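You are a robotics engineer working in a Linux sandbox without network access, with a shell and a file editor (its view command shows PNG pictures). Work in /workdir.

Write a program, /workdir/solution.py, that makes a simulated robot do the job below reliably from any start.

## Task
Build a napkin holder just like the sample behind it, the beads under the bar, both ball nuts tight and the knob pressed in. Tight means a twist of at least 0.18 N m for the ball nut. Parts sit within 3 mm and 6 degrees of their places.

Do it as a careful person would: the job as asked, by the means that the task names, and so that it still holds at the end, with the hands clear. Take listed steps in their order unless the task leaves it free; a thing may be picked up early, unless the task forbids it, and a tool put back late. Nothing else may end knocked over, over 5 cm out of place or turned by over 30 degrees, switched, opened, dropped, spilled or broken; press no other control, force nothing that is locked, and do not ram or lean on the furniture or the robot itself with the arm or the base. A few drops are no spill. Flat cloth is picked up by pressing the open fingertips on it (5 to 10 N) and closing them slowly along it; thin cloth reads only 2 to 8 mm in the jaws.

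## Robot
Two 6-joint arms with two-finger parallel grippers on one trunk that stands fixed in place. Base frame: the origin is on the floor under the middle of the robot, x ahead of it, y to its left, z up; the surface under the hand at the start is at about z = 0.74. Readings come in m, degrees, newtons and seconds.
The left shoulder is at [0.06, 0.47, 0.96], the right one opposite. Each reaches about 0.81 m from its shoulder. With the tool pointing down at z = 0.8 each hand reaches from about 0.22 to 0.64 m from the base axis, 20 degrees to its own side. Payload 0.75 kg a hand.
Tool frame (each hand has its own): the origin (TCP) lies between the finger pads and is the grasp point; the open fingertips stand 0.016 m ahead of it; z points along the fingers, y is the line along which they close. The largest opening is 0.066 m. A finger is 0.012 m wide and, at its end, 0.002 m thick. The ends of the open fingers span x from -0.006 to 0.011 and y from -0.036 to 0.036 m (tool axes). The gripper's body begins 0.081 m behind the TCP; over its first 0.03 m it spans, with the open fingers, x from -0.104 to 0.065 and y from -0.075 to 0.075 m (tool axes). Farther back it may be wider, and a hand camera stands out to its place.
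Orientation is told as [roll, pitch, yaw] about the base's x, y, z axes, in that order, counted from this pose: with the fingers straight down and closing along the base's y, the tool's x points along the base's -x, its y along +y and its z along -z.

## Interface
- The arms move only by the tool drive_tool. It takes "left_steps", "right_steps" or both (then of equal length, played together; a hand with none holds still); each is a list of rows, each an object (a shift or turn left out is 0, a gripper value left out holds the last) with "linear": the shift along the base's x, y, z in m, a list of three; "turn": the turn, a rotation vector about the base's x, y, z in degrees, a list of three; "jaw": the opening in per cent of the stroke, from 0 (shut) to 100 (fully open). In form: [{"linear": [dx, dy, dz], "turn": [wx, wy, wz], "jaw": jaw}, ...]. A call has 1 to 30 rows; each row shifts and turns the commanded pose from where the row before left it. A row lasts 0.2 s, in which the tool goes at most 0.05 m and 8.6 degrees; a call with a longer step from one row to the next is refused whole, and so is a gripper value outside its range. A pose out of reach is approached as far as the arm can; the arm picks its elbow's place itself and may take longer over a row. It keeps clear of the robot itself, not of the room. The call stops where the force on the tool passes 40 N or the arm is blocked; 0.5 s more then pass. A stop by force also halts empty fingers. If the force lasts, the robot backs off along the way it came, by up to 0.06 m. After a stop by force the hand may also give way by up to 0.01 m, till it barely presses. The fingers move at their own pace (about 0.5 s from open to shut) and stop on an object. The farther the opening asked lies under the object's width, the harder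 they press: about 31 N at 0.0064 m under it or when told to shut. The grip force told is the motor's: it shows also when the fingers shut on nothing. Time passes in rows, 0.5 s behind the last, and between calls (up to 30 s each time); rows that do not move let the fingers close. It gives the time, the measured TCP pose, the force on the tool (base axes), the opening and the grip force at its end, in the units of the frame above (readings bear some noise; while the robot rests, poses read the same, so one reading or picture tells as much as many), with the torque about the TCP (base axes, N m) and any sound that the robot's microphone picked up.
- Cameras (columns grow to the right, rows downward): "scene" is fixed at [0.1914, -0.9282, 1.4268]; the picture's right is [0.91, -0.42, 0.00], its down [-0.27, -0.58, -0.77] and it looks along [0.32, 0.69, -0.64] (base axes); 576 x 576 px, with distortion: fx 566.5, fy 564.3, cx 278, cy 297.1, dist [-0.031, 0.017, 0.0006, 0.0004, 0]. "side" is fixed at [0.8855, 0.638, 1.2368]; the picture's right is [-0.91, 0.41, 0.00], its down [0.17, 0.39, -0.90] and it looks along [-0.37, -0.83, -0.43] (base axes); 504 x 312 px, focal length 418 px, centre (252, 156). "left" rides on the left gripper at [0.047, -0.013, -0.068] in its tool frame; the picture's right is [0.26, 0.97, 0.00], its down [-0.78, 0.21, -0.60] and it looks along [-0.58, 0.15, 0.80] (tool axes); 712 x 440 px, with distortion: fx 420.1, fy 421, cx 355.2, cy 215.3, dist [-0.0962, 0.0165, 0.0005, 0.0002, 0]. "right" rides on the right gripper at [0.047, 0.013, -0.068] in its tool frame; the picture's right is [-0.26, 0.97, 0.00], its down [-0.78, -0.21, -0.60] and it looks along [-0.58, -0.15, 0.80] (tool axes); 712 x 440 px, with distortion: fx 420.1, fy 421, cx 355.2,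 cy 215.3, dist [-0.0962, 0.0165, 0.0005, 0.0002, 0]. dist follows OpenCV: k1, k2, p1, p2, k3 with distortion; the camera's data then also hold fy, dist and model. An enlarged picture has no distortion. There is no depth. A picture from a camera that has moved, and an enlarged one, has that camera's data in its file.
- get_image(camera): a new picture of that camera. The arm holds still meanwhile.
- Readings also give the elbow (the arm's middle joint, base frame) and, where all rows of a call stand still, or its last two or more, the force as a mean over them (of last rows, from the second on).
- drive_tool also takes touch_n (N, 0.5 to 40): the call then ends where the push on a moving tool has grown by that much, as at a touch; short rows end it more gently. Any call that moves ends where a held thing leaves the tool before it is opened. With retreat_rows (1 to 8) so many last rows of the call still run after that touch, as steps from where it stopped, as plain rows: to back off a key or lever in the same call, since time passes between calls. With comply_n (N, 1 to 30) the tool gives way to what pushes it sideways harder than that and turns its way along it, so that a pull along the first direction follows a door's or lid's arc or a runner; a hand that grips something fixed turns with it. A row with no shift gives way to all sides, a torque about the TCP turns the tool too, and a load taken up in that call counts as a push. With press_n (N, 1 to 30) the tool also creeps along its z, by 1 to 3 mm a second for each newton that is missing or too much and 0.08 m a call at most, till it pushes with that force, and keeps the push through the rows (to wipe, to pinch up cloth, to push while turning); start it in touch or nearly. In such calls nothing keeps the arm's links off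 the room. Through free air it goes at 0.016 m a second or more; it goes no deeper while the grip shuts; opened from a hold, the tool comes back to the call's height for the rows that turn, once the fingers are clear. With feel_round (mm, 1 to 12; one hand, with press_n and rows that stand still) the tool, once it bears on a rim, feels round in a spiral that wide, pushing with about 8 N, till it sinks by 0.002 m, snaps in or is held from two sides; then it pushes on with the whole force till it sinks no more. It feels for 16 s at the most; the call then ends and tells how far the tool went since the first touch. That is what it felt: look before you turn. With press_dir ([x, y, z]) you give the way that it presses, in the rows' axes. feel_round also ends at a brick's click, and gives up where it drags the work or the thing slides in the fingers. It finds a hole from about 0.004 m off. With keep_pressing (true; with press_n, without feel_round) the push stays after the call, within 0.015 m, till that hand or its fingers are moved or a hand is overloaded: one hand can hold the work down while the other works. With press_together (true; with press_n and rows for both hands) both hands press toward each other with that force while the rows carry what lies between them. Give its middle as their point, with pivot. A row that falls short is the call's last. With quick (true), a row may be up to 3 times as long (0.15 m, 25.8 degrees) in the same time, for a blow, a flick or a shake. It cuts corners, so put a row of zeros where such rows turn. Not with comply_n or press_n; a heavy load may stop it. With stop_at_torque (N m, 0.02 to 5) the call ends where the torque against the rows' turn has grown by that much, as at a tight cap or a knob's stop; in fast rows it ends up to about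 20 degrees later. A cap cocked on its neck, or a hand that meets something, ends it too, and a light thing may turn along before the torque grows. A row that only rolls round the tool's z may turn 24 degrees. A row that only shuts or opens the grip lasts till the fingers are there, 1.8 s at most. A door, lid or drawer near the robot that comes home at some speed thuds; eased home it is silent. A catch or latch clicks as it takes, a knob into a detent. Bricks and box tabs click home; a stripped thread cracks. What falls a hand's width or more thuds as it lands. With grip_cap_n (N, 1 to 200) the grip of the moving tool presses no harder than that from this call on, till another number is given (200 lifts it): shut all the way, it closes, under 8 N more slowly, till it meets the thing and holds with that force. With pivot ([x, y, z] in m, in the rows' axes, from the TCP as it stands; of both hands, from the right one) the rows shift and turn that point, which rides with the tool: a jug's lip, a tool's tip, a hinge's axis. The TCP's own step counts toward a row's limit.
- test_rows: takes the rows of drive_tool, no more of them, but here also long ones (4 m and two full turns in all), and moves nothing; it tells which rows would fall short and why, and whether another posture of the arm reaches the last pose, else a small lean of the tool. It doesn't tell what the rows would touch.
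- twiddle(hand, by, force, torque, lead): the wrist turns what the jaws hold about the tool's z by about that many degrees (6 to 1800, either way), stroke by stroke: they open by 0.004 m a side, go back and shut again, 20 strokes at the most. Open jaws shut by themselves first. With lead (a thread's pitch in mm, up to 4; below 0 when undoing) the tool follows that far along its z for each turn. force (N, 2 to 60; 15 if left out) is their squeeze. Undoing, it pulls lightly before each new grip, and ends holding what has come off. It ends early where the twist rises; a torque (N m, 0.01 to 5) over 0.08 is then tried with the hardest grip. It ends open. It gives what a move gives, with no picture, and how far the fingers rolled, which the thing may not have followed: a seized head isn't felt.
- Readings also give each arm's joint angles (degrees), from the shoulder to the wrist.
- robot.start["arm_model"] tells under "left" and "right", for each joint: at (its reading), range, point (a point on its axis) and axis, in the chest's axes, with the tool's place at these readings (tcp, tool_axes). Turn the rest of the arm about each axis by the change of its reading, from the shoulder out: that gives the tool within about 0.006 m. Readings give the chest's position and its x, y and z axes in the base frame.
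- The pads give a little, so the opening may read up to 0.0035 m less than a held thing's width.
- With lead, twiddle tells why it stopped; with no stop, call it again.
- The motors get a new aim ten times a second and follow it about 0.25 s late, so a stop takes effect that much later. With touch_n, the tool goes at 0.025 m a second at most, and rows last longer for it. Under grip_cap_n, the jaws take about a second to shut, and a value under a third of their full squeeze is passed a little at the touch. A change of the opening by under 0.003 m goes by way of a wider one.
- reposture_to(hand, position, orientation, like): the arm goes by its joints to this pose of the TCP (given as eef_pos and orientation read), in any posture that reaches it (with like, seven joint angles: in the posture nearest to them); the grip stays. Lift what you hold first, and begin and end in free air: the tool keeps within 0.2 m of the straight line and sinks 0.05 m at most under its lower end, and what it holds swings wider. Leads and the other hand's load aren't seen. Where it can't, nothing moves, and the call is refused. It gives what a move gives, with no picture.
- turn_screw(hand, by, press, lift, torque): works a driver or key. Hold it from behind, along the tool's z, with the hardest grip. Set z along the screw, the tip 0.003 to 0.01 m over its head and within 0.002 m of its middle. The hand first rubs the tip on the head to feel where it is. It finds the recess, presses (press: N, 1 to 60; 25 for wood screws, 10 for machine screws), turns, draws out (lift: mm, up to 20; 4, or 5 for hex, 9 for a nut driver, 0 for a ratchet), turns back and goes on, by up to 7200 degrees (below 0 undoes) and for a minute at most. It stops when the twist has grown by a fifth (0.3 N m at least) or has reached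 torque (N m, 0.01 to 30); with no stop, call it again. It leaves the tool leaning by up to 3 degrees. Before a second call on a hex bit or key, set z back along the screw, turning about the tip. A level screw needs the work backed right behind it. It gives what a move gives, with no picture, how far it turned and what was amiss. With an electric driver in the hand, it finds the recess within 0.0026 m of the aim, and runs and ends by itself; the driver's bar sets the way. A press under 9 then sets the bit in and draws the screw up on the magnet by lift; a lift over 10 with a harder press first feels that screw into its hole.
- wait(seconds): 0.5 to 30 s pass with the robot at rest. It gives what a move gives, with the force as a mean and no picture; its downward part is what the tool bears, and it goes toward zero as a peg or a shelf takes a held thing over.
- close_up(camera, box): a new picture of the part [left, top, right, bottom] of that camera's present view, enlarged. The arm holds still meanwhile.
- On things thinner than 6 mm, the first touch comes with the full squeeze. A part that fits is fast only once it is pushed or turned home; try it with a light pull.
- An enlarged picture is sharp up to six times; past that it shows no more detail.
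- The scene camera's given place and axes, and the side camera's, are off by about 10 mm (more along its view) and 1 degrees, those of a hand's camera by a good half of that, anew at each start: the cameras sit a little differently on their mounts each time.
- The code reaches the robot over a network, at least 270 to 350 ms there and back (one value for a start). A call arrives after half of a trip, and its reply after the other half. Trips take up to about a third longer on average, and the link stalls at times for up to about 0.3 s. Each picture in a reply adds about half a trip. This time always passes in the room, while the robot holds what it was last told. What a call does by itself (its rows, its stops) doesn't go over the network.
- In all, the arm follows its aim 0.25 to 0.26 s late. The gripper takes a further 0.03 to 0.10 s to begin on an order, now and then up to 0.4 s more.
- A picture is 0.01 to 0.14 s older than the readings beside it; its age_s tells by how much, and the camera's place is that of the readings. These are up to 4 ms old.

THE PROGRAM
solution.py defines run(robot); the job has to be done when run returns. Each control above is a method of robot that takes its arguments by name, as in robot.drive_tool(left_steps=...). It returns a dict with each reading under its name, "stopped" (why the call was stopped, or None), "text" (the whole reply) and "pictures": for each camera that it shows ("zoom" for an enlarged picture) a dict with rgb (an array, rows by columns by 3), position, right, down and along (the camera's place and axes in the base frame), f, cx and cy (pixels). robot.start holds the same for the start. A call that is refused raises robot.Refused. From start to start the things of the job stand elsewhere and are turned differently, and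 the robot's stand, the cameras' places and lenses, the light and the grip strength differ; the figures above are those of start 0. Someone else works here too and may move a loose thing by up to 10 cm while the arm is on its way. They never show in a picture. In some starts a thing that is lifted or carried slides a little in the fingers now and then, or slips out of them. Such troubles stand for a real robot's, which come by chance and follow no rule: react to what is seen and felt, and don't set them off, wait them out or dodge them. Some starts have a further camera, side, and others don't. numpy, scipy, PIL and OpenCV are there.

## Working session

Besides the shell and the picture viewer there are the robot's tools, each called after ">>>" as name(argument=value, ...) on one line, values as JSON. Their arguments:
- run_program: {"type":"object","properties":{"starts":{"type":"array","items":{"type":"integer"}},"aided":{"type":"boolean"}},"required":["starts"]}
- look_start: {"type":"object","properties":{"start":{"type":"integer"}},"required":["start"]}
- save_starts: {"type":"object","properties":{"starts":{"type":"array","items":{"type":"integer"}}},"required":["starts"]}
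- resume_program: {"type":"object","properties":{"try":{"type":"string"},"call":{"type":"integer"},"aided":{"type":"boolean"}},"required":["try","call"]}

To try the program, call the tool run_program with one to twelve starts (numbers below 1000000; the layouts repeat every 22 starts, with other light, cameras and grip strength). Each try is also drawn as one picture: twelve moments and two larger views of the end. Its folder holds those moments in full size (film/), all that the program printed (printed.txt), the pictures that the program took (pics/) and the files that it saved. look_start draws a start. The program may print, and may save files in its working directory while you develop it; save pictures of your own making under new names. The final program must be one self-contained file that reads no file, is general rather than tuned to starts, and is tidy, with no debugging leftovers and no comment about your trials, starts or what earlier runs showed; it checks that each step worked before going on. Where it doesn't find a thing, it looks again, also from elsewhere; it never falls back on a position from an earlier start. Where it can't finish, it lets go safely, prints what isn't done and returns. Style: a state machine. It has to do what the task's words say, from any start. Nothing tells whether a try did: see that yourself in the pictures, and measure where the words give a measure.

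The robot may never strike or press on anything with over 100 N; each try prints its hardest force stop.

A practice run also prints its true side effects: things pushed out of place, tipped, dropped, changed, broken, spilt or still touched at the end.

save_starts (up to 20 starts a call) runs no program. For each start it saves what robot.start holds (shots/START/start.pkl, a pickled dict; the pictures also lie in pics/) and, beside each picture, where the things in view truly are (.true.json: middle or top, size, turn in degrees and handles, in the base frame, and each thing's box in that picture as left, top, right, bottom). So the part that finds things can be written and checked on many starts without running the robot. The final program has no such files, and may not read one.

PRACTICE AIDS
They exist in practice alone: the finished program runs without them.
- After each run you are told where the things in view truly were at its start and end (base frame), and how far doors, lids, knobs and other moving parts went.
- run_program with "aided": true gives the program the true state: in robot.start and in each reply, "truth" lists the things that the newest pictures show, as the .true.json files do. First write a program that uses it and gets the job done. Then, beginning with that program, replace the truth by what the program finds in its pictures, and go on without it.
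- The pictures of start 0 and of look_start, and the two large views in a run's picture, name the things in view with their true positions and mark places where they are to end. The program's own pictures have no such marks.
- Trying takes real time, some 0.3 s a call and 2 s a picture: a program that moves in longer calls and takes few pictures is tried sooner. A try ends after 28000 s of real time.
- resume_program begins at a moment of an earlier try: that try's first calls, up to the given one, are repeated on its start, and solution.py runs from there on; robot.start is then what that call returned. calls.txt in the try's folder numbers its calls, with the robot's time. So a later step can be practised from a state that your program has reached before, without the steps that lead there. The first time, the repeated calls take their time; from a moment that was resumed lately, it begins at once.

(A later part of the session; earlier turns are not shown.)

```bash
cd /workdir; cat src/e_arm.py src/f_kit.py
```

```text
# ---------------------------------------------------------------- arms

DEAD_BAND = vec(0.27, 0.65, 0.6, 0.1, 0.2, 0.3) * DEG       # how far a joint's command must lead before it follows
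RUN_UP = vec(0.9, 1.9, 2.0, 0.5, 0.9, 1.6) * DEG           # a swing of the command that surely crosses that band
GIVE = vec(0, 0.13, 0.2, 0.7, 0.6, 0) * DEG                # how far a joint sags for each N m
EASY_LOW = vec(-100, -60, 32, -115, 15, -167) * DEG
EASY_HIGH = vec(100, 63, 150, 115, 118, 167) * DEG
STROKE = 0.066
BEAM = vec(0.183, 0.864)                                    # the front and the top of the beam that carries the shoulders
HAND_BALLS = mm((4, -41, -9, 13), (4, 41, -9, 13), (-41, 0, -149, 45), (28, 0, -115, 23))


def clear_of_beam(T):
    """How far the hand is from the robot's beam, at a pose or a stack of them."""
    centres = T[..., ::2, :3] @ HAND_BALLS[:, :3].T + T[..., ::2, 3:]
    return (np.linalg.norm(np.maximum(centres - BEAM[:, None], 0), axis=-2) - HAND_BALLS[:, 3]).min(-1)


class Trouble(Exception):
    """Something is not as it should be; the job has to get its bearings again."""


class Arm:
    """One arm with its gripper and camera. Poses are true ones; joint angles are as the motors read them."""

    def __init__(self, robot, belief, hand):
        self.robot, self.belief, self.hand = robot, belief, hand
        start = robot.start
        self.kinematics = Kinematics(start["arm_model"][hand], start["chest position"])
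        self.shoulder = self.kinematics.shoulder
        self.told_mount = inv(tool_reading(start, hand)) @ camera_pose(start["pictures"][hand])
        self.names = [hand + " offsets", hand + " stand", hand + " mount"]
        belief.reset(self.names[0], np.zeros(6), vec(1.2, 0.7, 0.7, 2.5, 2.5, 2.5) * DEG)
        belief.reset(self.names[1], np.zeros(6), np.r_[0.008, 0.005, 0.003, vec(0.4, 0.4, 0.01) * DEG])
        belief.reset(self.names[2], np.zeros(6), np.r_[0.005, 0.005, 0.007, vec(0.5, 0.5, 0.5) * DEG])
        self.held = None
        self.read(start)
        self.aim = self.q - self.sag(self.q)
        self.planned = self.q
        self.axis = -UP      # the commanded direction of the fingers

    # what the readings mean

    def read(self, reply):
        told = self.kinematics.from_reading(reply[self.hand + "_joint angles"])
        self.q = self.agreed(told, tool_reading(reply, self.hand), 0.4)
        self.width = reply[self.hand + "_gripper_width"]
        self.squeeze = reply[self.hand + "_finger_force"]
        self.force = np.array(reply[self.hand + "_force"], float)
        self.moment = np.array(reply[self.hand + "_moment"], float)

    def agreed(self, q, told_pose, share):
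        """Joint angles between q and those of a told pose of the tool."""
        J = self.kinematics.jacobian(q) * vec(1, 1, 1, 0.25, 0.25, 0.25)[:, None]
        miss = difference(told_pose, self.kinematics.forward(q)) * vec(1, 1, 1, 0.25, 0.25, 0.25)
        return q + share * np.linalg.solve(J.T @ J + 1e-4 * np.eye(6), J.T @ miss)

    def sag(self, q):
        T, points, axes = self.kinematics.chain(q)
        torque = np.zeros(6)
        for centre, mass, last in (((points[1] + points[2]) / 2, 0.8, 2), ((points[2] + points[3]) / 2, 0.9, 3),
                                   (0.6 * points[3] + 0.4 * T[:3, 3], 0.9, 6)):
            arm = centre - points[:last]
            torque[:last] += 9.8 * mass * (arm[:, 0] * axes[:last, 1] - arm[:, 1] * axes[:last, 0])
        return GIVE * torque

    def stand(self, error):
        R = rot(error[3:])
        return pose(self.shoulder + error[:3] - R @ self.shoulder, R)

    def tool_at(self, q):
        return self.stand(self.belief[self.names[1]]) @ self.kinematics.forward(q + self.belief[self.names[0]])

    def camera_function(self, q):
        return lambda offsets, stand, mount: (self.stand(stand) @ self.kinematics.forward(q + offsets)
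                                              @ nudged(self.told_mount, mount))

    @property
    def T(self):
        return self.tool_at(self.q)

    @property
    def mount(self):
        return nudged(self.told_mount, self.belief[self.names[2]])

    def solve(self, T):
        """The joint readings that put the tool at T, a pose or a stack of them."""
        return self.kinematics.inverse(inv(self.stand(self.belief[self.names[1]])) @ T) - self.belief[self.names[0]]

    def joints_for(self, T, slack=0.0):
        """The joint readings for a pose, or None if it is out of easy reach."""
        q = self.solve(T)
        return q if (q > EASY_LOW - slack).all() and (q < EASY_HIGH + slack).all() and clear_of_beam(T) > 0.003 else None

    def strain(self, T):
        """How awkward each pose of a stack is; infinite out of easy reach."""
        q = self.solve(T)
        room = np.nan_to_num(np.minimum(q - EASY_LOW, EASY_HIGH - q), nan=-1.0)
        room = np.concatenate([room, 15 * (clear_of_beam(T)[..., None] - 0.012)], -1)
        cost = (np.maximum(1 - room / (18 * DEG), 0) ** 2).sum(-1) + np.nan_to_num(0.2 * q[..., 3] ** 2 + 0.03 * q[..., 5] ** 2)
        return np.where((room > 0).all(-1), cost, np.inf)

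    # motion

    def play(self, rows, jaw=None, rest=0, **options):
        """Drive these rows, then stand still for rest rows; a held part that is gone is struck from the world."""
        rows = rows + [{} for _ in range(rest if rows else max(rest, 1))]
        if jaw is not None:
            rows[0] = {**rows[0], "jaw": float(np.clip(jaw / STROKE * 100, 0, 100))}
        for first in range(0, len(rows), 30):
            reply = self.robot.drive_tool(**{self.hand + "_steps": rows[first:first + 30]}, **options)
            self.read(reply)
            log_reply(self, reply)  #dbg
            if reply["stopped"]:
                self.lose_aim()
                break
        part = self.held
        if part and self.width < 0.002:
            part.lose()
            raise Trouble(f"the {part.kind.name} slipped out of the fingers")
        return reply

    def send(self, steps, jaw=None, rest=0, **options):
        """Nudge the commanded pose by these steps, a row or more for each."""
        rows, command = [], self.kinematics.forward(self.aim)
        for step in steps:
            pieces = math.ceil(max(norm(step[:3]) / 0.049, norm(step[3:]) / (8.5 * DEG), 1e-6))
            rows += [{"linear": (step[:3] / pieces).tolist(), "turn": (step[3:] / pieces / DEG).tolist()}] * pieces
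            command, self.axis = nudged(command, step), rot(step[3:]) @ self.axis
        aim = self.kinematics.inverse(command)
        self.aim = self.aim if np.isnan(aim).any() else aim
        return self.play(rows, jaw, rest, **options)

    def lose_aim(self):
        """After the robot has changed its command by itself, tell it from how hard the tool is pushed."""
        self.planned = self.q
        self.aim = self.q - self.sag(self.q) - GIVE * 1.4 * (self.kinematics.jacobian(self.q)[:3].T @ self.force)
        self.axis = self.kinematics.forward(self.aim)[:3, 2]

    def roll(self, angle, rate, **options):
        """Turn the last joint alone by the angle, at most by rate in each row."""
        count = max(math.ceil(abs(angle) / rate), 1)
        self.aim, self.planned = (q + vec(0, 0, 0, 0, 0, angle) for q in (self.aim, self.planned))
        return self.play([{"turn": (self.axis * angle / count / DEG).tolist()}] * count, **options)

    def bear(self, force, **options):
        """Move the command so that the tool, if it is blocked, presses down the harder by that force, and not sideways."""
        change = GIVE * (self.kinematics.jacobian(self.q)[:3].T @ (-UP * force))
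        commands = [self.kinematics.forward(self.aim + change * share) for share in np.linspace(0, 1, 2 + int(abs(force) / 8))]
        return self.send([difference(b, a) for a, b in zip(commands, commands[1:])], **options)

    def relax(self, depth):
        """Have the command lead by the arm's sag alone, so that the tool will creep no farther than that depth."""
        goal = shifted(self.kinematics.forward(self.q - self.sag(self.q)), -UP * depth)
        self.planned = self.q
        return self.send([difference(goal, self.kinematics.forward(self.aim))])

    def drive(self, path, jaw=None, rest=0, run_up=None, **options):
        """Follow a joint path through free air, the command leading by the joints' sag and friction.

        With run_up, each joint comes to its last angle from the side that those signs give."""
        q = self.planned
        lag = np.clip(self.aim - q + self.sag(q), -DEAD_BAND, DEAD_BAND)
        aims = [self.aim]
        for target in path:
            lag = np.clip(lag + 12 * np.where(np.abs(target - q) > 0.02 * DEG, target - q, 0), -DEAD_BAND, DEAD_BAND)
            q = target
            aims.append(q - self.sag(q) + lag)
        if run_up is not None:
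            lag = run_up * DEAD_BAND
            aims[-1:] = [q - self.sag(q) + lag - run_up * RUN_UP * share for share in (1, 1, 0.6, 0.25, 0)]
        commands = [self.kinematics.forward(aim) for aim in aims]
        reply = self.send([difference(b, a) for a, b in zip(commands, commands[1:])], jaw, rest, **options)
        if reply["stopped"]:
            raise Trouble(reply["stopped"])
        self.planned, self.aim = self.q, self.q - self.sag(self.q) + lag

    def slide(self, shifts, jaw=None, rest=0, turn=np.zeros(3), **options):
        """Shift the command, a row for each shift; the first row also makes the turn."""
        true = self.kinematics.jacobian(self.q + self.belief[self.names[0]])
        told = self.kinematics.jacobian(self.q)
        rates = rot(self.belief[self.names[1]][3:]) @ (true @ np.linalg.inv(told))[:3, :3]
        steps = [np.r_[np.linalg.solve(rates, shift), 0, 0, 0] for shift in shifts]
        steps[0][3:] = turn
        planned = self.kinematics.inverse(nudged(self.kinematics.forward(self.planned), sum(steps)))
        self.planned = self.planned if np.isnan(planned).any() else planned
        return self.send(steps, jaw, rest, **options)

    def straight(self, start, end, step=0.02):
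        """The joint path of a straight move, or None where it leaves the arm's reach."""
        d = difference(end, start)
        n = math.ceil(max(norm(d[:3]) / step, norm(d[3:]) / (7 * DEG), 1e-6))
        path = [self.joints_for(nudged(start, d * (i + 1) / n), 4 * DEG) for i in range(n)]
        return None if any(q is None for q in path) else path

    def swing(self, start, end, step=0.04):
        """The joint path of a move by the joints, eased at its end."""
        samples = [self.kinematics.forward(start + (end - start) * s) for s in np.linspace(0, 1, 7)]
        rates = np.array([difference(a, b) for a, b in zip(samples, samples[1:])]) * 6
        n = math.ceil(max(np.linalg.norm(rates[:, :3], axis=1).max() / step,
                          np.linalg.norm(rates[:, 3:], axis=1).max() / (7.6 * DEG), np.abs(end - start).max() / (12 * DEG), 1e-6))
        shares = np.r_[np.arange(1, n) / n, 1 - 0.3 / n, 1] if n > 1 else [1.0]
        return [start + (end - start) * s for s in shares]

    def sides(self, q, direction):
        """The way in which each joint turns as the tool goes on in that direction."""
        rates = np.linalg.solve(self.kinematics.jacobian(q), np.r_[direction, 0, 0, 0])
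        return np.where(rates > -0.3, 1.0, -1.0)

    def settle(self, T, point, within, span=0.0):
        """Bring a point of the tool so near over where the pose T has it, ready to go down; span weighs the tool's turn.

        The joints stick and slip, so the tool comes in afresh, always from the same side, until it happens to stop right."""
        place = apply(T, point)
        side = unit(np.cross(UP, place - self.shoulder))
        for attempt in range(8):
            miss, turn = place - apply(self.T, point), difference(T, self.T)[3:]
            if norm(np.r_[miss[:2], 0.15 * miss[2], span * turn * vec(0.3, 0.3, 1)]) < within * (1 + 0.08 * attempt):
                break
            share, turn = (1.0, 0.75, 0.55)[min(attempt, 2)], turn * (norm(turn) > 0.3 * DEG)
            miss = place - apply(nudged(self.T, np.r_[0, 0, 0, turn]), point)
            self.slide([0.018 * UP, miss * share - 0.007 * side, np.zeros(3), 0.007 * side - 0.006 * UP] + [-0.004 * UP] * 3,
                       rest=1, turn=turn * share)
            self.planned = self.q
        log("  settle", attempt, miss * 1e3, difference(T, self.T)[3:] / DEG)  #dbg


# ---------------------------------------------------------------- kinds of parts

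TEAL = (-2.5, -3.0, -0.6), (1.5, -0.22, 0.4)        # bounds on the hues of View.hues
BRASS = (-1.8, 0.05, 0.52), (1.5, 0.8, 3.0), (0.5, -0.05, 0.28), (2.0, 0.25, 3.0)
PALE = (-0.7, 0.08, 0.1), (1.2, 0.42, 0.58)
DARK = (-3.0, 0.06, -0.1), (-0.2, 0.55, 0.4)
WALNUT = (-1.5, 0.1, -0.1), (0.05, 0.5, 0.3)
GREY_GREEN = (-0.4, -0.16, -0.15), (1.0, 0.1, 0.24)

TIP = mm(3.1, 0, 16)                                # the middle of the fingertips' ends, in the tool's axes
ON_SIDE = rot_x(math.pi / 2)
HALF_TURNS = [np.eye(3), rot_z(math.pi), rot_x(math.pi), rot_y(math.pi)]


def turns(step, over=360):
    return [rot_z(a * DEG) for a in range(0, over, step)]


class Grasp:
    """A way to pinch a part: the tool's pose T in the part's axes, the width there, and the gap left beside it when open.

    With a fitting grasp the part can be put in its place. A skewed one turns into its plain one as the fingers shut."""

    def __init__(self, T, width, cost=0.0, fitting=True, gap=4 * MM, plain=None):
        self.T, self.width, self.cost, self.fitting, self.gap, self.plain = T, width, cost, fitting, gap, plain or self


def pinch(width, floor, tilt, along=0, cost=0.0, fitting=True, frame=np.eye(3), skews=()):
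    """Grasps that close along the frame's y, tilted along its x, with the fingers' lowest corner at the height floor."""
    t = tilt * DEG
    T = pose(mm(along + 3.5 * math.sin(t), 0, floor + 5 * abs(math.sin(t))), tool_axes(0, t)) @ pose(-TIP)
    plain = Grasp(pose(R=frame) @ T, width * MM, cost + ((tilt - 6) / 35) ** 2, fitting)
    grasps, middle = [plain], pose(mm(along, 0, floor + 4))
    for yaw, lean in skews:
        skewed = shifted(middle @ pose(R=rot_z(yaw * DEG) @ rot_x(lean * DEG)) @ inv(middle) @ T, mm(0, 0, 0.1 * abs(lean)))
        grasps.append(Grasp(pose(R=frame) @ skewed, plain.width, abs(yaw) / 10 + abs(lean) / 5, fitting,
                            (4 + 0.1 * abs(yaw) + 0.08 * abs(lean)) * MM, plain))
    return grasps


class Kind:
    """What is known of a sort of part: its looks, the turns that leave it the same, how it can lie and be held."""

    def __init__(self, name, shape, tint, alike, rests, grasps, stands=True):
        self.name, self.shape, self.tint, self.grasps, self.stands = name, shape, tint, sum(grasps, []), stands
        self.alike = np.array([pose(R=R) for R in alike])
        self.rests = [pose(mm(0, 0, height), R) for R, height in rests]
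        corners = np.vstack(shape.solids)
        self.low, self.high = corners.min(0), corners.max(0)
        self.length, self.depth = float((self.high - self.low).max()), -self.low[2]
        self.round = len(alike) > 4
        steps = [np.linspace(a, b, math.ceil((b - a) / 0.014) + 1) for a, b in zip(self.low, self.high)]
        self.bulk = np.array(list(itertools.product(*steps)))

    def resting(self, rests):
        """These rests, turned about the vertical in steps so fine that one of them matches."""
        step = 3 if self.length > 0.1 else 6 if self.length > 0.05 else 15
        poses = []
        for rest in rests:
            over = step if self.round and abs(rest[2, 2]) > 0.99 else 360 if len(self.alike) == 24 else 180
            poses += [pose(R=R) @ rest for R in turns(step, over)]
        return poses


def ring_kind(name, tint, shape, radius, half_height, floor):
    grasps = [pinch(2 * radius, floor + raised, tilt, cost=0.5 * raised)
              for tilt in (-45, -30, -15, 0, 8, 16, 24, 32, 45, 60) for raised in (0, 1.5)]
    grasps += [pinch(2 * radius, floor + raised, tilt, fitting=False) for tilt in (-90, -75, 75, 90) for raised in (0, 2)]
    grasps += [pinch(2 * half_height, -2, tilt, along, 1.0, False, ON_SIDE) for tilt in (0, 20) for along in (-3, 0, 3)]
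    return Kind(name, shape, tint, [R @ F for R in turns(15) for F in HALF_TURNS[::2]],
                [(np.eye(3), half_height), (ON_SIDE, radius)], grasps)


def strip_kind(name, tint, shape, half_width, places):
    skews = sorted({(yaw * k, lean * j) for yaw, lean in ((12, 0), (24, 0), (0, 8), (0, 15), (15, 8), (24, 15))
                    for k in (-1, 1) for j in (-1, 1)})
    grasps = [pinch(2 * half_width, -4.5, tilt, along, (along / 25) ** 2 * 0.5, abs(along) <= 22, skews=skews * (tilt > 10))
              for tilt in (-15, 0, 10, 20, 30, 38) for along in places]
    grasps += [pinch(2 * half_width, -1.5, tilt, along, 1.5 + (along / 25) ** 2 * 0.5, abs(along) <= 22)
               for tilt in (0, 15) for along in places]
    grasps += [pinch(12, 2, tilt, along, (along / 25) ** 2 * 0.5, False, ON_SIDE) for tilt in (0, 15, 30) for along in places]
    return Kind(name, shape, tint, HALF_TURNS, [(np.eye(3), 6), (ON_SIDE, half_width)], grasps)


def spindle_kind(name, tint):
    grasps = [pinch(13, floor, tilt, cost=cost + 1.5 * (tilt < -9)) for floor, cost in ((-3, 0.0), (7, 0.3), (22.5, 1.2))
              for tilt in (-55, -40, -8, 0, 6, 12, 18, 28, 40, 55)]
    return Kind(name, spindle_shape(), tint, [R @ F for R in turns(15) for F in HALF_TURNS[::2]], [(ON_SIDE, 6.5)],
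                grasps, stands=False)


BEAD = ring_kind("bead", TEAL, bead_shape(), 9.4, 6, -4.5)
COLLAR = ring_kind("collar", BRASS, collar_shape(), 8, 4, -2.8)
BAR = strip_kind("bar", TEAL, bar_shape(), 12, (-84, -55, -22, 0, 22, 55, 84))
RAIL = strip_kind("rail", PALE, rail_shape(), 11, (-68, -45, -18, 0, 18, 45, 68))
DARK_SPINDLE = spindle_kind("dark spindle", DARK)
PALE_SPINDLE = spindle_kind("pale spindle", PALE)
PLATE = Kind("name plate", plate_shape(), PALE, HALF_TURNS[:2], [(np.eye(3), 14), (ON_SIDE, 3)],
             [pinch(6, 2, tilt, along, (along / 20) ** 2 * 0.5, skews=[(0, lean) for lean in (-6, 6, -11, 11, -16, 16)])
              for tilt in (-15, 0, 10, 20, 30, 40, 50) for along in (-28, -14, 0, 14, 28)])
NUT = Kind("ball nut", nut_shape(), DARK, turns(15), [(np.eye(3), 12.5)],
           [pinch(25, -7, 0, along=-3.1)] + [pinch(25, -7, tilt, fitting=False) for tilt in (-15, 12, 24, 35)])
KNOB = Kind("knob", knob_shape(), BRASS, turns(15), [(np.eye(3), 0), (rot_x(100 * DEG), 7.5), (rot_x(math.pi), 23)],
            [pinch(22, 12, tilt) for tilt in (-50, -35, -15, 0, 8, 16, 24, 35, 50)], stands=False)
SPINDLES = (DARK_SPINDLE, PALE_SPINDLE)


# ---------------------------------------------------------------- the holder


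class Seat:
    """A place for a part in a fixture. Going down, the part first meets something at the first of the heights entries."""

    def __init__(self, kind, local, entries, push):
        self.kind, self.local, self.entries, self.push = kind, local, mm(*entries), push
        self.fixture, self.part, self.done, self.failures = None, None, False, 0

    @property
    def T(self):
        return self.fixture.T @ self.local


def holder_seats(spindle_kinds):
    """The holder's seats in the order of work; the spindles' kinds are listed hole by hole."""
    def on_rods(kind, height, entries, push, R=None):
        return [Seat(kind, pose((x, 0, height * MM), R), entries, push) for x in (-ROD_X, ROD_X)]
    holes = [(x, y, 30 * MM) for x in (-ROD_X, ROD_X) for y in HOLES_Y]
    return [on_rods(BEAD, 6, [91.5], 0),
            [Seat(BAR, pose(mm(0, 0, 18)), [79.5], 0)],
            [Seat(kind, pose(hole), [10.5], 14) for kind, hole in zip(spindle_kinds, holes)],
            [Seat(PLATE, pose((0, SLOT_Y, 17.8 * MM)), [8], 20)],
            on_rods(RAIL, 66, [31.5, 10.5], 30, rot_z(math.pi / 2)),
            on_rods(COLLAR, 76, [19.5], 0),
            on_rods(NUT, 92.5, [11.5], 0),
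            [Seat(KNOB, pose(mm(0, 0, 24)), [8], 28)]]


def rack_seats():
    sockets = [Seat(PALE_SPINDLE, pose(mm(x, y, 30)), [10.5], 0) for x in (-30, 40) for y in (-84, -28, 28, 84)]
    return sockets + [Seat(PLATE, pose(mm(110, 0, 17.8), rot_z(math.pi / 2)), [8], 0)]


SLOT = slot_shape()
BASE_MEMBERS = [(base_shape(), SAME), (SLOT, pose((0, SLOT_Y, 0)))]
TRAY_MEMBERS = [(block_shape(150, 120, 16), SAME)]
RACK_MEMBERS = TRAY_MEMBERS + [(SLOT, pose(mm(110, 0, 0), rot_z(math.pi / 2)))] + [
    (peg_shape(), pose(mm(-105, y, 0))) for y in (-84, -28, 28, 84)]
ON_PLINTH = pose(mm(0, 0, 20), rot_z(-35 * DEG))
SAMPLE_MEMBERS = [(block_shape(123, 128, 40), SAME)] + [(shape, ON_PLINTH @ M) for shape, M in BASE_MEMBERS + [
    (seat.kind.shape, seat.local) for group in holder_seats(SPINDLES * 4) for seat in group]]
```

```bash
cd /workdir; cat src/g_world.py src/j_planner.py
```

```text
# ---------------------------------------------------------------- what stands on the table

AREA = vec(0.12, -0.86, TABLE_Z), vec(1.12, 0.62, TRAY_Z)


class Fixture:
    """A thing that stands flat on the table; its place is part of the belief. Its origin is the middle of its top."""

    def __init__(self, name, belief, members, level, tint, loose):
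        self.name, self.belief, self.members, self.level, self.tint, self.loose = name, belief, members, level, tint, loose

    @property
    def found(self):
        return self.name in self.belief.slots

    @property
    def T(self):
        return level_pose(self.belief[self.name], self.level)

    @property
    def corners(self):
        return apply(self.T, self.members[0][0].solids[0][[1, 3, 7, 5]])


class Part:
    """A part that lies loose, sits in a seat, or is held; unseen, it has no pose."""

    def __init__(self, kind):
        self.kind, self.members = kind, [(kind.shape, SAME)]
        self.local, self.seat, self.arm = None, None, None
        self.grasp, self.failed = None, []      # how it is held, and the arms and grasps with which something went wrong
        self.last_seen = None

    def lose(self):
        self.last_seen = self.T[:3, 3]
        self.move(None)

    def move(self, T, seat=None, arm=None):
        if self.seat:
            self.seat.part, self.seat.done = None, False
        if self.arm:
            self.arm.held = None
        self.seat, self.arm = seat, arm
        self.local = inv(seat.fixture.T) @ T if seat else inv(arm.T) @ T if arm else T
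        if seat:
            seat.part = self
        if arm:
            arm.held = self

    @property
    def T(self):
        return self.seat.fixture.T @ self.local if self.seat else self.arm.T @ self.local if self.arm else self.local

    @property
    def done(self):
        return bool(self.seat and self.seat.done)


def nearest_rest(kind, T):
    """The way of lying that is nearest to the pose, and the direction in the part that would then point up."""
    options = [(rest, up) for rest in kind.rests for up in kind.alike[:, :3, :3] @ rest[2, :3]]
    return max(options, key=lambda option: option[1] @ T[2, :3])


class Relief:
    """The height of things over the table, in mm on a grid of 1 mm."""

    def __init__(self, things, ground=None):
        size = np.round((AREA[1] - AREA[0])[:2] / MM).astype(int)
        self.heights = {0: ground.heights[0].copy() if ground else np.zeros(size, np.uint8)}
        for thing in things:
            for shape, M in thing.members:
                self.add(shape, thing.T @ M)

    def add(self, shape, T):
        grid = self.heights[0]
        for corners, planes in zip(shape.solids, shape.planes()):
            cells = (apply(T, corners) - AREA[0])[:, :2] / MM
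            low, high = np.clip([np.floor(cells.min(0)), np.ceil(cells.max(0))], 0, grid.shape).astype(int)
            x, y = (AREA[0][i] + (np.arange(low[i], high[i]) + 0.5) * MM - T[i, 3] for i in (0, 1))
            top, bottom = np.full((len(x), len(y)), 1.0), np.full((len(x), len(y)), -1.0)
            for (nx, ny, nz), offset in zip(planes[:, :3] @ T[:3, :3].T, planes[:, 3]):
                z = -(nx * x[:, None] + ny * y[None, :] + offset) / (nz if abs(nz) > 1e-6 else 1e-6)
                top, bottom = (top, np.maximum(bottom, z)) if nz < -1e-6 else (np.minimum(top, z), bottom)
            height = np.where(top > bottom, np.clip(np.round((top + T[2, 3] - TABLE_Z) / MM), 0, 255), 0)
            window = grid[low[0]:high[0], low[1]:high[1]]
            np.maximum(window, height.astype(np.uint8), out=window)

    def grown(self, margin):
        if margin not in self.heights:
            step = min(margin, 2 - margin % 2)
            kernel = cv2.getStructuringElement(cv2.MORPH_RECT if margin % 8 in (1, 6) else cv2.MORPH_ELLIPSE, (2 * step + 1,) * 2)
            self.heights[margin] = cv2.dilate(self.grown(margin - step), kernel)
        return self.heights[margin]

    def cells(self, points):
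        size = self.heights[0].shape
        x, y = (np.clip(((points[..., i] - AREA[0][i]) * 1000).astype(np.int32), 0, size[i] - 1) for i in (0, 1))
        return x * size[1] + y

    def top(self, points, margin=0):
        """The highest level within margin mm of each point."""
        return TABLE_Z + self.grown(margin).take(self.cells(points)) * MM

    def rooms(self, points, *margins):
        """For each margin, how far the lowest of each set of points is above what stands within so many mm of it."""
        cells, heights = self.cells(points), ((points[..., 2] - TABLE_Z) / MM).astype(np.float32)
        return [(heights - self.grown(margin).take(cells)).min(-1) * MM for margin in margins]

    def lay(self, kind, T):
        """The pose in which a part comes to rest if lowered from T; a long one may lean on an edge."""
        rest, up = nearest_rest(kind, T)
        level = pose(T[:3, 3], turn_between(T[:3, :3] @ up, UP) @ T[:3, :3])
        if kind.length < 0.08:
            ring = np.array([T[:3, 3] + 5 * MM * heading(a) for a in range(7)])
            return shifted(level, UP * (np.median(self.top(ring)) + rest[2, 3] - T[2, 3]))
        steps = [np.linspace(a + 0.0005, b - 0.0005, math.ceil((b - a) / 0.003)) for a, b in zip(kind.low, kind.high)]
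        steps[np.abs(up).argmax()] = [0.0]
        sole, laid = np.array(list(itertools.product(*steps))) - up * rest[2, 3], level
        for _ in range(2):
            points = apply(laid, sole)
            plane = linprog((0, 0, 1), -np.c_[points[:, :2] - points[:, :2].mean(0), np.ones(len(points))], -self.top(points),
                            bounds=[(-1, 1), (-1, 1), (0, 2)]).x
            normal = unit(vec(-plane[0], -plane[1], 1))
            laid = pose((T[0, 3], T[1, 3], plane[2] + rest[2, 3] * normal[2]), turn_between(UP, normal) @ level[:3, :3])
        return laid


class World:
    """The fixtures, the parts and their seats."""

    def __init__(self, belief):
        self.base = Fixture("base", belief, BASE_MEMBERS, BASE_Z, WALNUT, vec(0.4 * MM, 0.4 * MM, 0.2 * DEG))
        still = vec(0.1 * MM, 0.1 * MM, 0.03 * DEG)
        self.rack = Fixture("rack", belief, RACK_MEMBERS, TRAY_Z, GREY_GREEN, still)
        self.tray = Fixture("tray", belief, TRAY_MEMBERS, TRAY_Z, GREY_GREEN, still)
        self.sample = Fixture("sample", belief, SAMPLE_MEMBERS, PLINTH_Z, TEAL, still)
        self.fixtures = [self.base, self.rack, self.tray, self.sample]
        self.stores = rack_seats()
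        for seat in self.stores:
            seat.fixture = self.rack
        self.stages, self.parts, self.outline = [], [], None

    def lay_out(self, spindle_kinds):
        self.stages = holder_seats(spindle_kinds)
        for seat in self.seats:
            seat.fixture = self.base
        self.parts = [Part(seat.kind) for seat in self.seats]
        self.outline = ConvexHull(np.vstack([fixture.corners for fixture in self.fixtures])[:, :2]).equations

    @property
    def seats(self):
        return [seat for stage in self.stages for seat in stage]

    @property
    def stage(self):
        """The seats that are to be filled next."""
        return next(([seat for seat in stage if not seat.done] for stage in self.stages if not all(seat.done for seat in stage)), [])

    @property
    def missing(self):
        """The parts for those seats whose places are not known."""
        return [part for part in self.parts if part.local is None and any(seat.kind is part.kind for seat in self.stage)]

    def dressed(self, fixture):
        """The shapes of a fixture with the parts that sit in it; the rack's are all taken to be there until parts are known."""
        seats = [seat for seat in self.stores + self.seats if seat.fixture is fixture and (seat.part or not self.parts)]
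        return fixture.members + [(seat.kind.shape, seat.local) for seat in seats]

    def things(self, *without):
        """All that stands on the table at a known place."""
        known = [fixture for fixture in self.fixtures if fixture.found]
        known += [part for part in self.parts if part.local is not None and not part.arm]
        return [thing for thing in known if thing not in without]

    def screens(self, view, T, size, *without):
        """The shapes that may hide, from the view, some of what is within size of T."""
        eye = view.T[:3, 3]
        sight, distance = unit(T[:3, 3] - eye), norm(T[:3, 3] - eye)
        found = []
        for thing in self.things(*without) + [part for part in self.parts if part.arm and part not in without]:
            for shape, M in thing.members:
                M = thing.T @ M
                offset = M[:3, 3] - eye
                if norm(np.cross(offset, sight)) < shape.radius() + size * min(1.0, (offset @ sight + shape.radius()) / distance):
                    found.append((shape, M, 0.0015 if isinstance(thing, Part) else -0.001))
        return found

    def beyond(self, points):
        """How far points lie outside the outline of the fixtures, within which there surely is table."""
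        return (points[..., :2] @ self.outline[:, :2].T + self.outline[:, 2]).max(-1)


# ---------------------------------------------------------------- choosing grasps and routes


def finger_points():
    """Points on the fingers, y counted from the pads: with each its side, and whether it is taken with the fingers open."""
    rows, knots = [], (-62, -34, -28, 16)
    for z in (16, 11, 4, -6, -18, -30, -45, -62):
        back, front, inner, outer = (np.interp(z, knots, values) for values in (
            (-24, -19, -17.5, -1.9), (26, 24, 17, 8.1), (5, 4.5, 4.2, 0), (36, 33, 21, 1.6)))
        rows += [(x * MM, side * y * MM, z * MM, side, opened) for x in np.linspace(back, front, 3 + (z < -10)) for side in (-1, 1)
                 for y, opened in ((inner, 0), ((inner + outer) / 2, 0.5), (outer, 1))]
    return np.array(rows)


FINGERS = finger_points()
BODY = np.array([(x, y, z) for xs, half, z in (((-35, -17, 0, 17, 35), 75, -81), ((-104, -86, -68, -50), 38, -92),
                                               ((30, 48, 67), 38, -66), ((85,), 38, -105))
                 for x in xs for y in np.linspace(-half, half, half // 9 + 1)]) * MM
RODS = np.array([(-ROD_X, 0, 0), (ROD_X, 0, 0)])
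HOLES = np.array([(x, y, 0) for x in (-ROD_X, ROD_X) for y in HOLES_Y])
BASE_AREA = np.array(list(itertools.product(np.linspace(-98, 98, 29), np.linspace(-78, 78, 23), [0]))) * MM
UPRIGHT = np.array([pose(R=R) for R in turns(15)])
DETOUR = 4.0        # what it is worth to do without setting a part down on its way


def spread_out(poses, points):
    """The points as each of a stack of poses places them."""
    return points @ poses[:, :3, :3].transpose(0, 2, 1) + poses[:, None, :3, 3]


def hand_points(poses, widths, gaps):
    sideways = FINGERS[:, 3] * (np.reshape(widths, (-1, 1)) / 2 + np.reshape(gaps, (-1, 1)) * FINGERS[:, 4])
    return spread_out(poses, FINGERS[:, :3]) + sideways[..., None] * poses[:, None, :3, 1], spread_out(poses, BODY)


def crowding(relief, poses, widths, gaps):
    """How little room the hand has at each pose; infinite where it has none."""
    fingers, body = hand_points(poses, widths, gaps)
    cost = np.zeros(len(poses))
    for room, weight in zip(relief.rooms(fingers, 0, 1, 2, 3, 7), (math.inf, 8, 3, 1.5, 0.5)):
        cost += np.where(room < -0.0006, weight, 0)
    for room, weight in zip(relief.rooms(body, 9, 19), (math.inf, 1)):
        cost += np.where(room < 0.003, weight, 0)
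    return cost


def options(arm, poses, grasps, relief, lift, like=None):
    """For each grasp that the arm can make on a part at one of these poses, and lift from there: its cost and the tool's pose."""
    grasps = list(grasps)
    if not grasps:
        return {}
    tools = poses[None] @ np.array([grasp.T for grasp in grasps])[:, None]
    cost = np.where(tools[..., 2, 2] < -0.3, 1 + tools[..., 2, 2], np.inf)
    for height, weight in ((0, 1.0), (lift + 0.015, 1.0)):
        live = np.isfinite(cost)
        cost[live] += weight * arm.strain(shifted(tools[live], UP * height))
    if like is not None:
        cost += 3 - (tools[..., :3, :3] * like[:3, :3]).sum((-1, -2))
    live = np.isfinite(cost)
    widths, gaps = np.array([(grasp.width, grasp.gap) for grasp in grasps])[np.nonzero(live)[0]].T
    cost[live] += crowding(relief, tools[live], widths, gaps)
    return {grasp: (cost[i, j], tools[i, j]) for i, (grasp, j) in enumerate(zip(grasps, cost.argmin(1))) if np.isfinite(cost[i, j])}


class Move:
    """A part to be taken with a grasp, and where it is to go: one of some poses, in a seat or free, for good or for now."""

    def __init__(self, cost, arm, part, grasp, taking):
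        self.cost, self.arm, self.part, self.grasp, self.taking = cost, arm, part, grasp, taking
        self.effort = cost
        self.spot = self.seat = None
        self.final = False

    def to(self, cost, spot, seat=None, final=False):
        move = copy.copy(self)
        move.cost, move.spot, move.seat, move.final = self.cost + cost, spot, seat, final
        return move


def cheapest(moves):
    return min((move for move in moves if move), key=lambda move: move.cost, default=None)


class Planner:
    """Chooses which arm takes which part in which way, and where the base has to stand for that."""

    def __init__(self, world, arms):
        self.world, self.arms = world, arms

    def distances(self, points):
        return np.stack([np.linalg.norm((points - arm.shoulder)[..., :2], axis=-1) for arm in self.arms])

    def takes(self, arm, part, relief, grasps=None, like=None):
        """The best way for the arm to get each plain grasp on the part."""
        if part.arm:
            grasp = Grasp(inv(part.local), part.grasp.width, 0.0, part.grasp.fitting)
            return {grasp: Move(0.0, arm, part, grasp, None)} if part.arm is arm else {}
        found = {}
        for grasp, (cost, T) in options(arm, part.T @ part.kind.alike, grasps or part.kind.grasps, relief, 0.022, like).items():
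            plain = grasp.plain
            cost += plain.cost + grasp.cost * (grasp is not plain) + 2 * part.failed.count((arm, plain))
            found[plain] = cheapest([found.get(plain), Move(cost, arm, part, grasp, T)])
        return found

    def all_takes(self, parts):
        """For each arm, the best way to get each plain grasp on any of the parts; and the relief with them all."""
        ground = Relief(self.world.things(*parts))
        lying = [part for part in parts if not part.arm]
        found = {arm: {} for arm in self.arms}
        for part in parts:
            relief = Relief([other for other in lying if other is not part], ground)
            for arm in self.arms:
                for plain, move in self.takes(arm, part, relief).items():
                    found[arm][plain] = cheapest([found[arm].get(plain), move])
        return found, Relief(lying, ground) if len(parts) > 1 else ground

    def releases(self, kind, spot, seat, topple):
        """The poses in which a part may be let go at a spot: as it is to lie, or aslant, so that it falls over into that."""
        if seat or not topple or kind is PLATE or kind is NUT:
            return spot @ kind.alike
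        poses = [spot @ pose(R=rot(axis * angle * DEG)) for axis in np.eye(3)[:1 + kind.round] for angle in (-38, 38)]
        floor = apply(spot, kind.bulk)[:, 2].min()
        return np.vstack([shifted(T, UP * (floor - apply(T, kind.bulk)[:, 2].min())) @ kind.alike for T in poses])

    def puts(self, takes, spot, seat, relief, topple=False):
        """The best of these takes that lets the part go at the spot."""
        if not takes:
            return None
        first = next(iter(takes.values()))
        lift = seat.entries[0] + 0.005 if seat else 0.022
        found = options(first.arm, self.releases(first.part.kind, spot, seat, topple), takes, relief, lift)
        return cheapest(takes[plain].to(cost + 2 * topple, T @ inv(plain.T), seat) for plain, (cost, T) in found.items())

    def spots(self, kind, arms, near, relief, allowed=None):
        """Free places within these arms' reach where a part can be left, the handiest first, as (pose, seat)."""
        world = self.world
        which = [self.arms.index(arm) for arm in arms]

        def score(points):
            distance = self.distances(points)[which]
            return (np.maximum(distance.max(0) - 0.44, 0) + np.maximum(0.36 - distance.min(0), 0)
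                    + 0.1 * np.linalg.norm((points - near)[..., :2], axis=-1))
        if not kind.stands:
            sockets = [seat for seat in world.stores + world.seats if seat.kind in SPINDLES and kind in SPINDLES and not seat.part]
            return [(seat.T, seat) for seat in sorted(sockets, key=lambda seat: score(seat.T[:3, 3]))[:6]]
        points = np.array(list(itertools.product(np.arange(WORK[0][0], 0.7, 0.015), np.arange(WORK[0][1], WORK[1][1], 0.015), [0])))
        points = points[world.beyond(points) < -0.005]
        points[:, 2] = relief.top(points)
        points = points[(points[:, 2] < BASE_Z + MM) & (relief.top(points, 19) < points[:, 2] + MM)]
        sole = np.array(list(itertools.product(*(np.linspace(a - 0.007, b + 0.007, int((b - a) / 0.009) + 3)
                                                 for a, b in zip(kind.low[:2], kind.high[:2])), [0])))
        found, chosen = [], []
        for point in points[np.argsort(score(points))[:900]]:
            if all(norm(point - other) > 0.028 for other in chosen):
                poses = np.array([pose(point, R) @ kind.rests[0] for R in turns(180 if kind.round else 20, 180)])
                soles = spread_out(poses, sole)
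                free = ((np.abs(relief.top(soles, 7) - point[2]) < MM) & (np.abs(relief.top(soles) - point[2]) < MM)).all(1)
                free &= (world.beyond(soles) < 0.01).all(1) & (allowed(soles).all(1) if allowed else True)
                found += [(T, None) for T in poses[free]]
                chosen += [point] * int(free.any())
                if len(chosen) == 10 or len(found) > 40:
                    break
        return found

    def route(self, seat):
        """The next move on the best way to fill a seat: straight into it, or to a place where the part is taken anew."""
        kind = seat.kind
        parts = [part for part in self.world.parts if part.kind is kind and not part.done and part.local is not None]
        takes, relief = self.all_takes([part for part in parts if part.arm] or parts)
        lift, best, seating = seat.entries[0] + 0.005, None, {}
        fitting = [grasp for grasp in kind.grasps if grasp.fitting and grasp.plain is grasp]
        for arm in self.arms:
            held = [grasp for grasp in takes[arm] if grasp.fitting and grasp not in fitting]
            seating[arm] = options(arm, seat.T @ kind.alike, fitting + held, relief, lift)
            best = cheapest([best] + [takes[arm][grasp].to(cost, seat.T, seat, True) for grasp, (cost, _) in seating[arm].items()
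                                      if grasp in takes[arm]])
        for first, second in itertools.product(self.arms, repeat=2):
            onward = {grasp: cost + grasp.cost for grasp, (cost, _) in seating[second].items() if grasp in fitting}
            if not takes[first] or not onward:
                continue
            least = DETOUR + cheapest(takes[first].values()).cost + min(onward.values())
            if best and best.cost < least + 1:
                continue
            for spot, socket in self.spots(kind, (first, second), seat.T[:3, 3], relief):
                again = options(second, spot @ kind.alike, onward, relief, 0.022) if socket is not seat else {}
                if again:
                    rest = DETOUR + min(cost + onward[grasp] for grasp, (cost, _) in again.items())
                    move = self.puts(takes[first], spot, socket, relief)
                    if not move or move.cost > cheapest(takes[first].values()).cost + 5:
                        move = cheapest([move, self.puts(takes[first], spot, socket, relief, True)])
                    best = cheapest([best, move and move.to(rest, move.spot, socket)])
        return best

    def stow(self, part, allowed=None):
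        """The best move that leaves a part at a free and handy place."""
        takes, relief = self.all_takes([part])
        return cheapest(self.puts(takes[arm], spot, socket, relief, topple) for arm in self.arms if takes[arm]
                        for spot, socket in self.spots(part.kind, [arm], part.T[:3, 3], relief, allowed)[:12]
                        for topple in (False, True))

    # bringing the base within reach

    def unhandiness(self, poses):
        """How badly the arms could work on the base at each of these poses."""
        world = self.world
        rods, holes = self.distances(spread_out(poses, RODS)), self.distances(spread_out(poses, HOLES))
        shared = np.minimum(holes.max(0).min(1), self.distances(np.array([seat.T[:3, 3] for seat in world.stores[:8]])).max(0).min())
        nut_side = self.distances(world.tray.T[:3, 3]).argmin()
        return (150 * np.maximum(rods.min(0) - 0.558, 0).sum(1) + 12 * np.maximum(rods[nut_side] - 0.558, 0).sum(1)
                + 50 * np.maximum(holes.min(0) - 0.635, 0).sum(1) + 50 * np.maximum(shared - 0.635, 0))

    def pulls(self):
        """The pulls on its rods that best bring the base within reach, each as the rod's index and the base's pose after it."""
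        world = self.world
        best = self.unhandiness(world.base.T[None])[0] - 2.0, []
        if best[0] < 0:
            return []
        fixed = Relief(world.fixtures[1:])
        loose = Relief([part for part in world.things(*world.fixtures) if not part.seat and part.T[2, 3] < TABLE_Z + 0.0215])
        rim = BASE_AREA[(np.abs(BASE_AREA[:, :2]) > mm(97, 77)).any(1)][::2]
        steps = np.array([0.015 * heading(a * DEG) for a in range(0, 360, 20)])
        poses, spent, histories = world.base.T[None], np.zeros(1), [[]]
        for _ in range(16):
            parent, rod, step = (index.ravel() for index in np.indices((len(poses), 2, len(steps))))
            lever_arm = np.einsum("nij,nj->ni", poses[parent, :3, :3], RODS[rod])
            grip = poses[parent, :3, 3] + lever_arm + steps[step]
            turn = np.cross(lever_arm, steps[step])[:, 2] / (0.11 ** 2 + ROD_X ** 2)
            new = poses[parent]
            new[:, :3, :3] = Rotation.from_rotvec(np.outer(turn, UP)).as_matrix() @ new[:, :3, :3]
            new[:, :3, 3] = grip - np.einsum("nij,nj->ni", new[:, :3, :3], RODS[rod])
            outline, far = spread_out(new, rim), self.distances(grip).min(0)
            cost = spent[parent] + 0.06 + 5 * np.maximum(far - 0.66, 0) + 0.15 * (loose.top(outline, 7) > TABLE_Z).any(1)
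            cost += [0.5 * bool(histories[p] and histories[p][-1][0] != r) for p, r in zip(parent, rod)]
            for margin, weight in ((3, 5.0), (7, 0.5), (15, 0.1)):
                cost += weight * (fixed.top(outline, margin) > TABLE_Z).any(1)
            cost += np.where((far > 0.73) | (world.beyond(outline).max(1) > 0.025), np.inf, 0)
            total = cost + self.unhandiness(new)
            order = np.argsort(total)[:np.isfinite(total).sum()]
            if not len(order):
                break
            cells = np.round(np.c_[new[order, :2, 3] / 0.008, np.arctan2(new[order, 1, 0], new[order, 0, 0]) / (4 * DEG)])
            order = order[np.sort(np.unique(cells, axis=0, return_index=True)[1])][:150]
            poses, spent, histories = new[order], cost[order], [histories[parent[i]] + [(rod[i], new[i])] for i in order]
            best = min(best, (total[order[0]], histories[0]), key=lambda item: item[0])
        return best[1]
```

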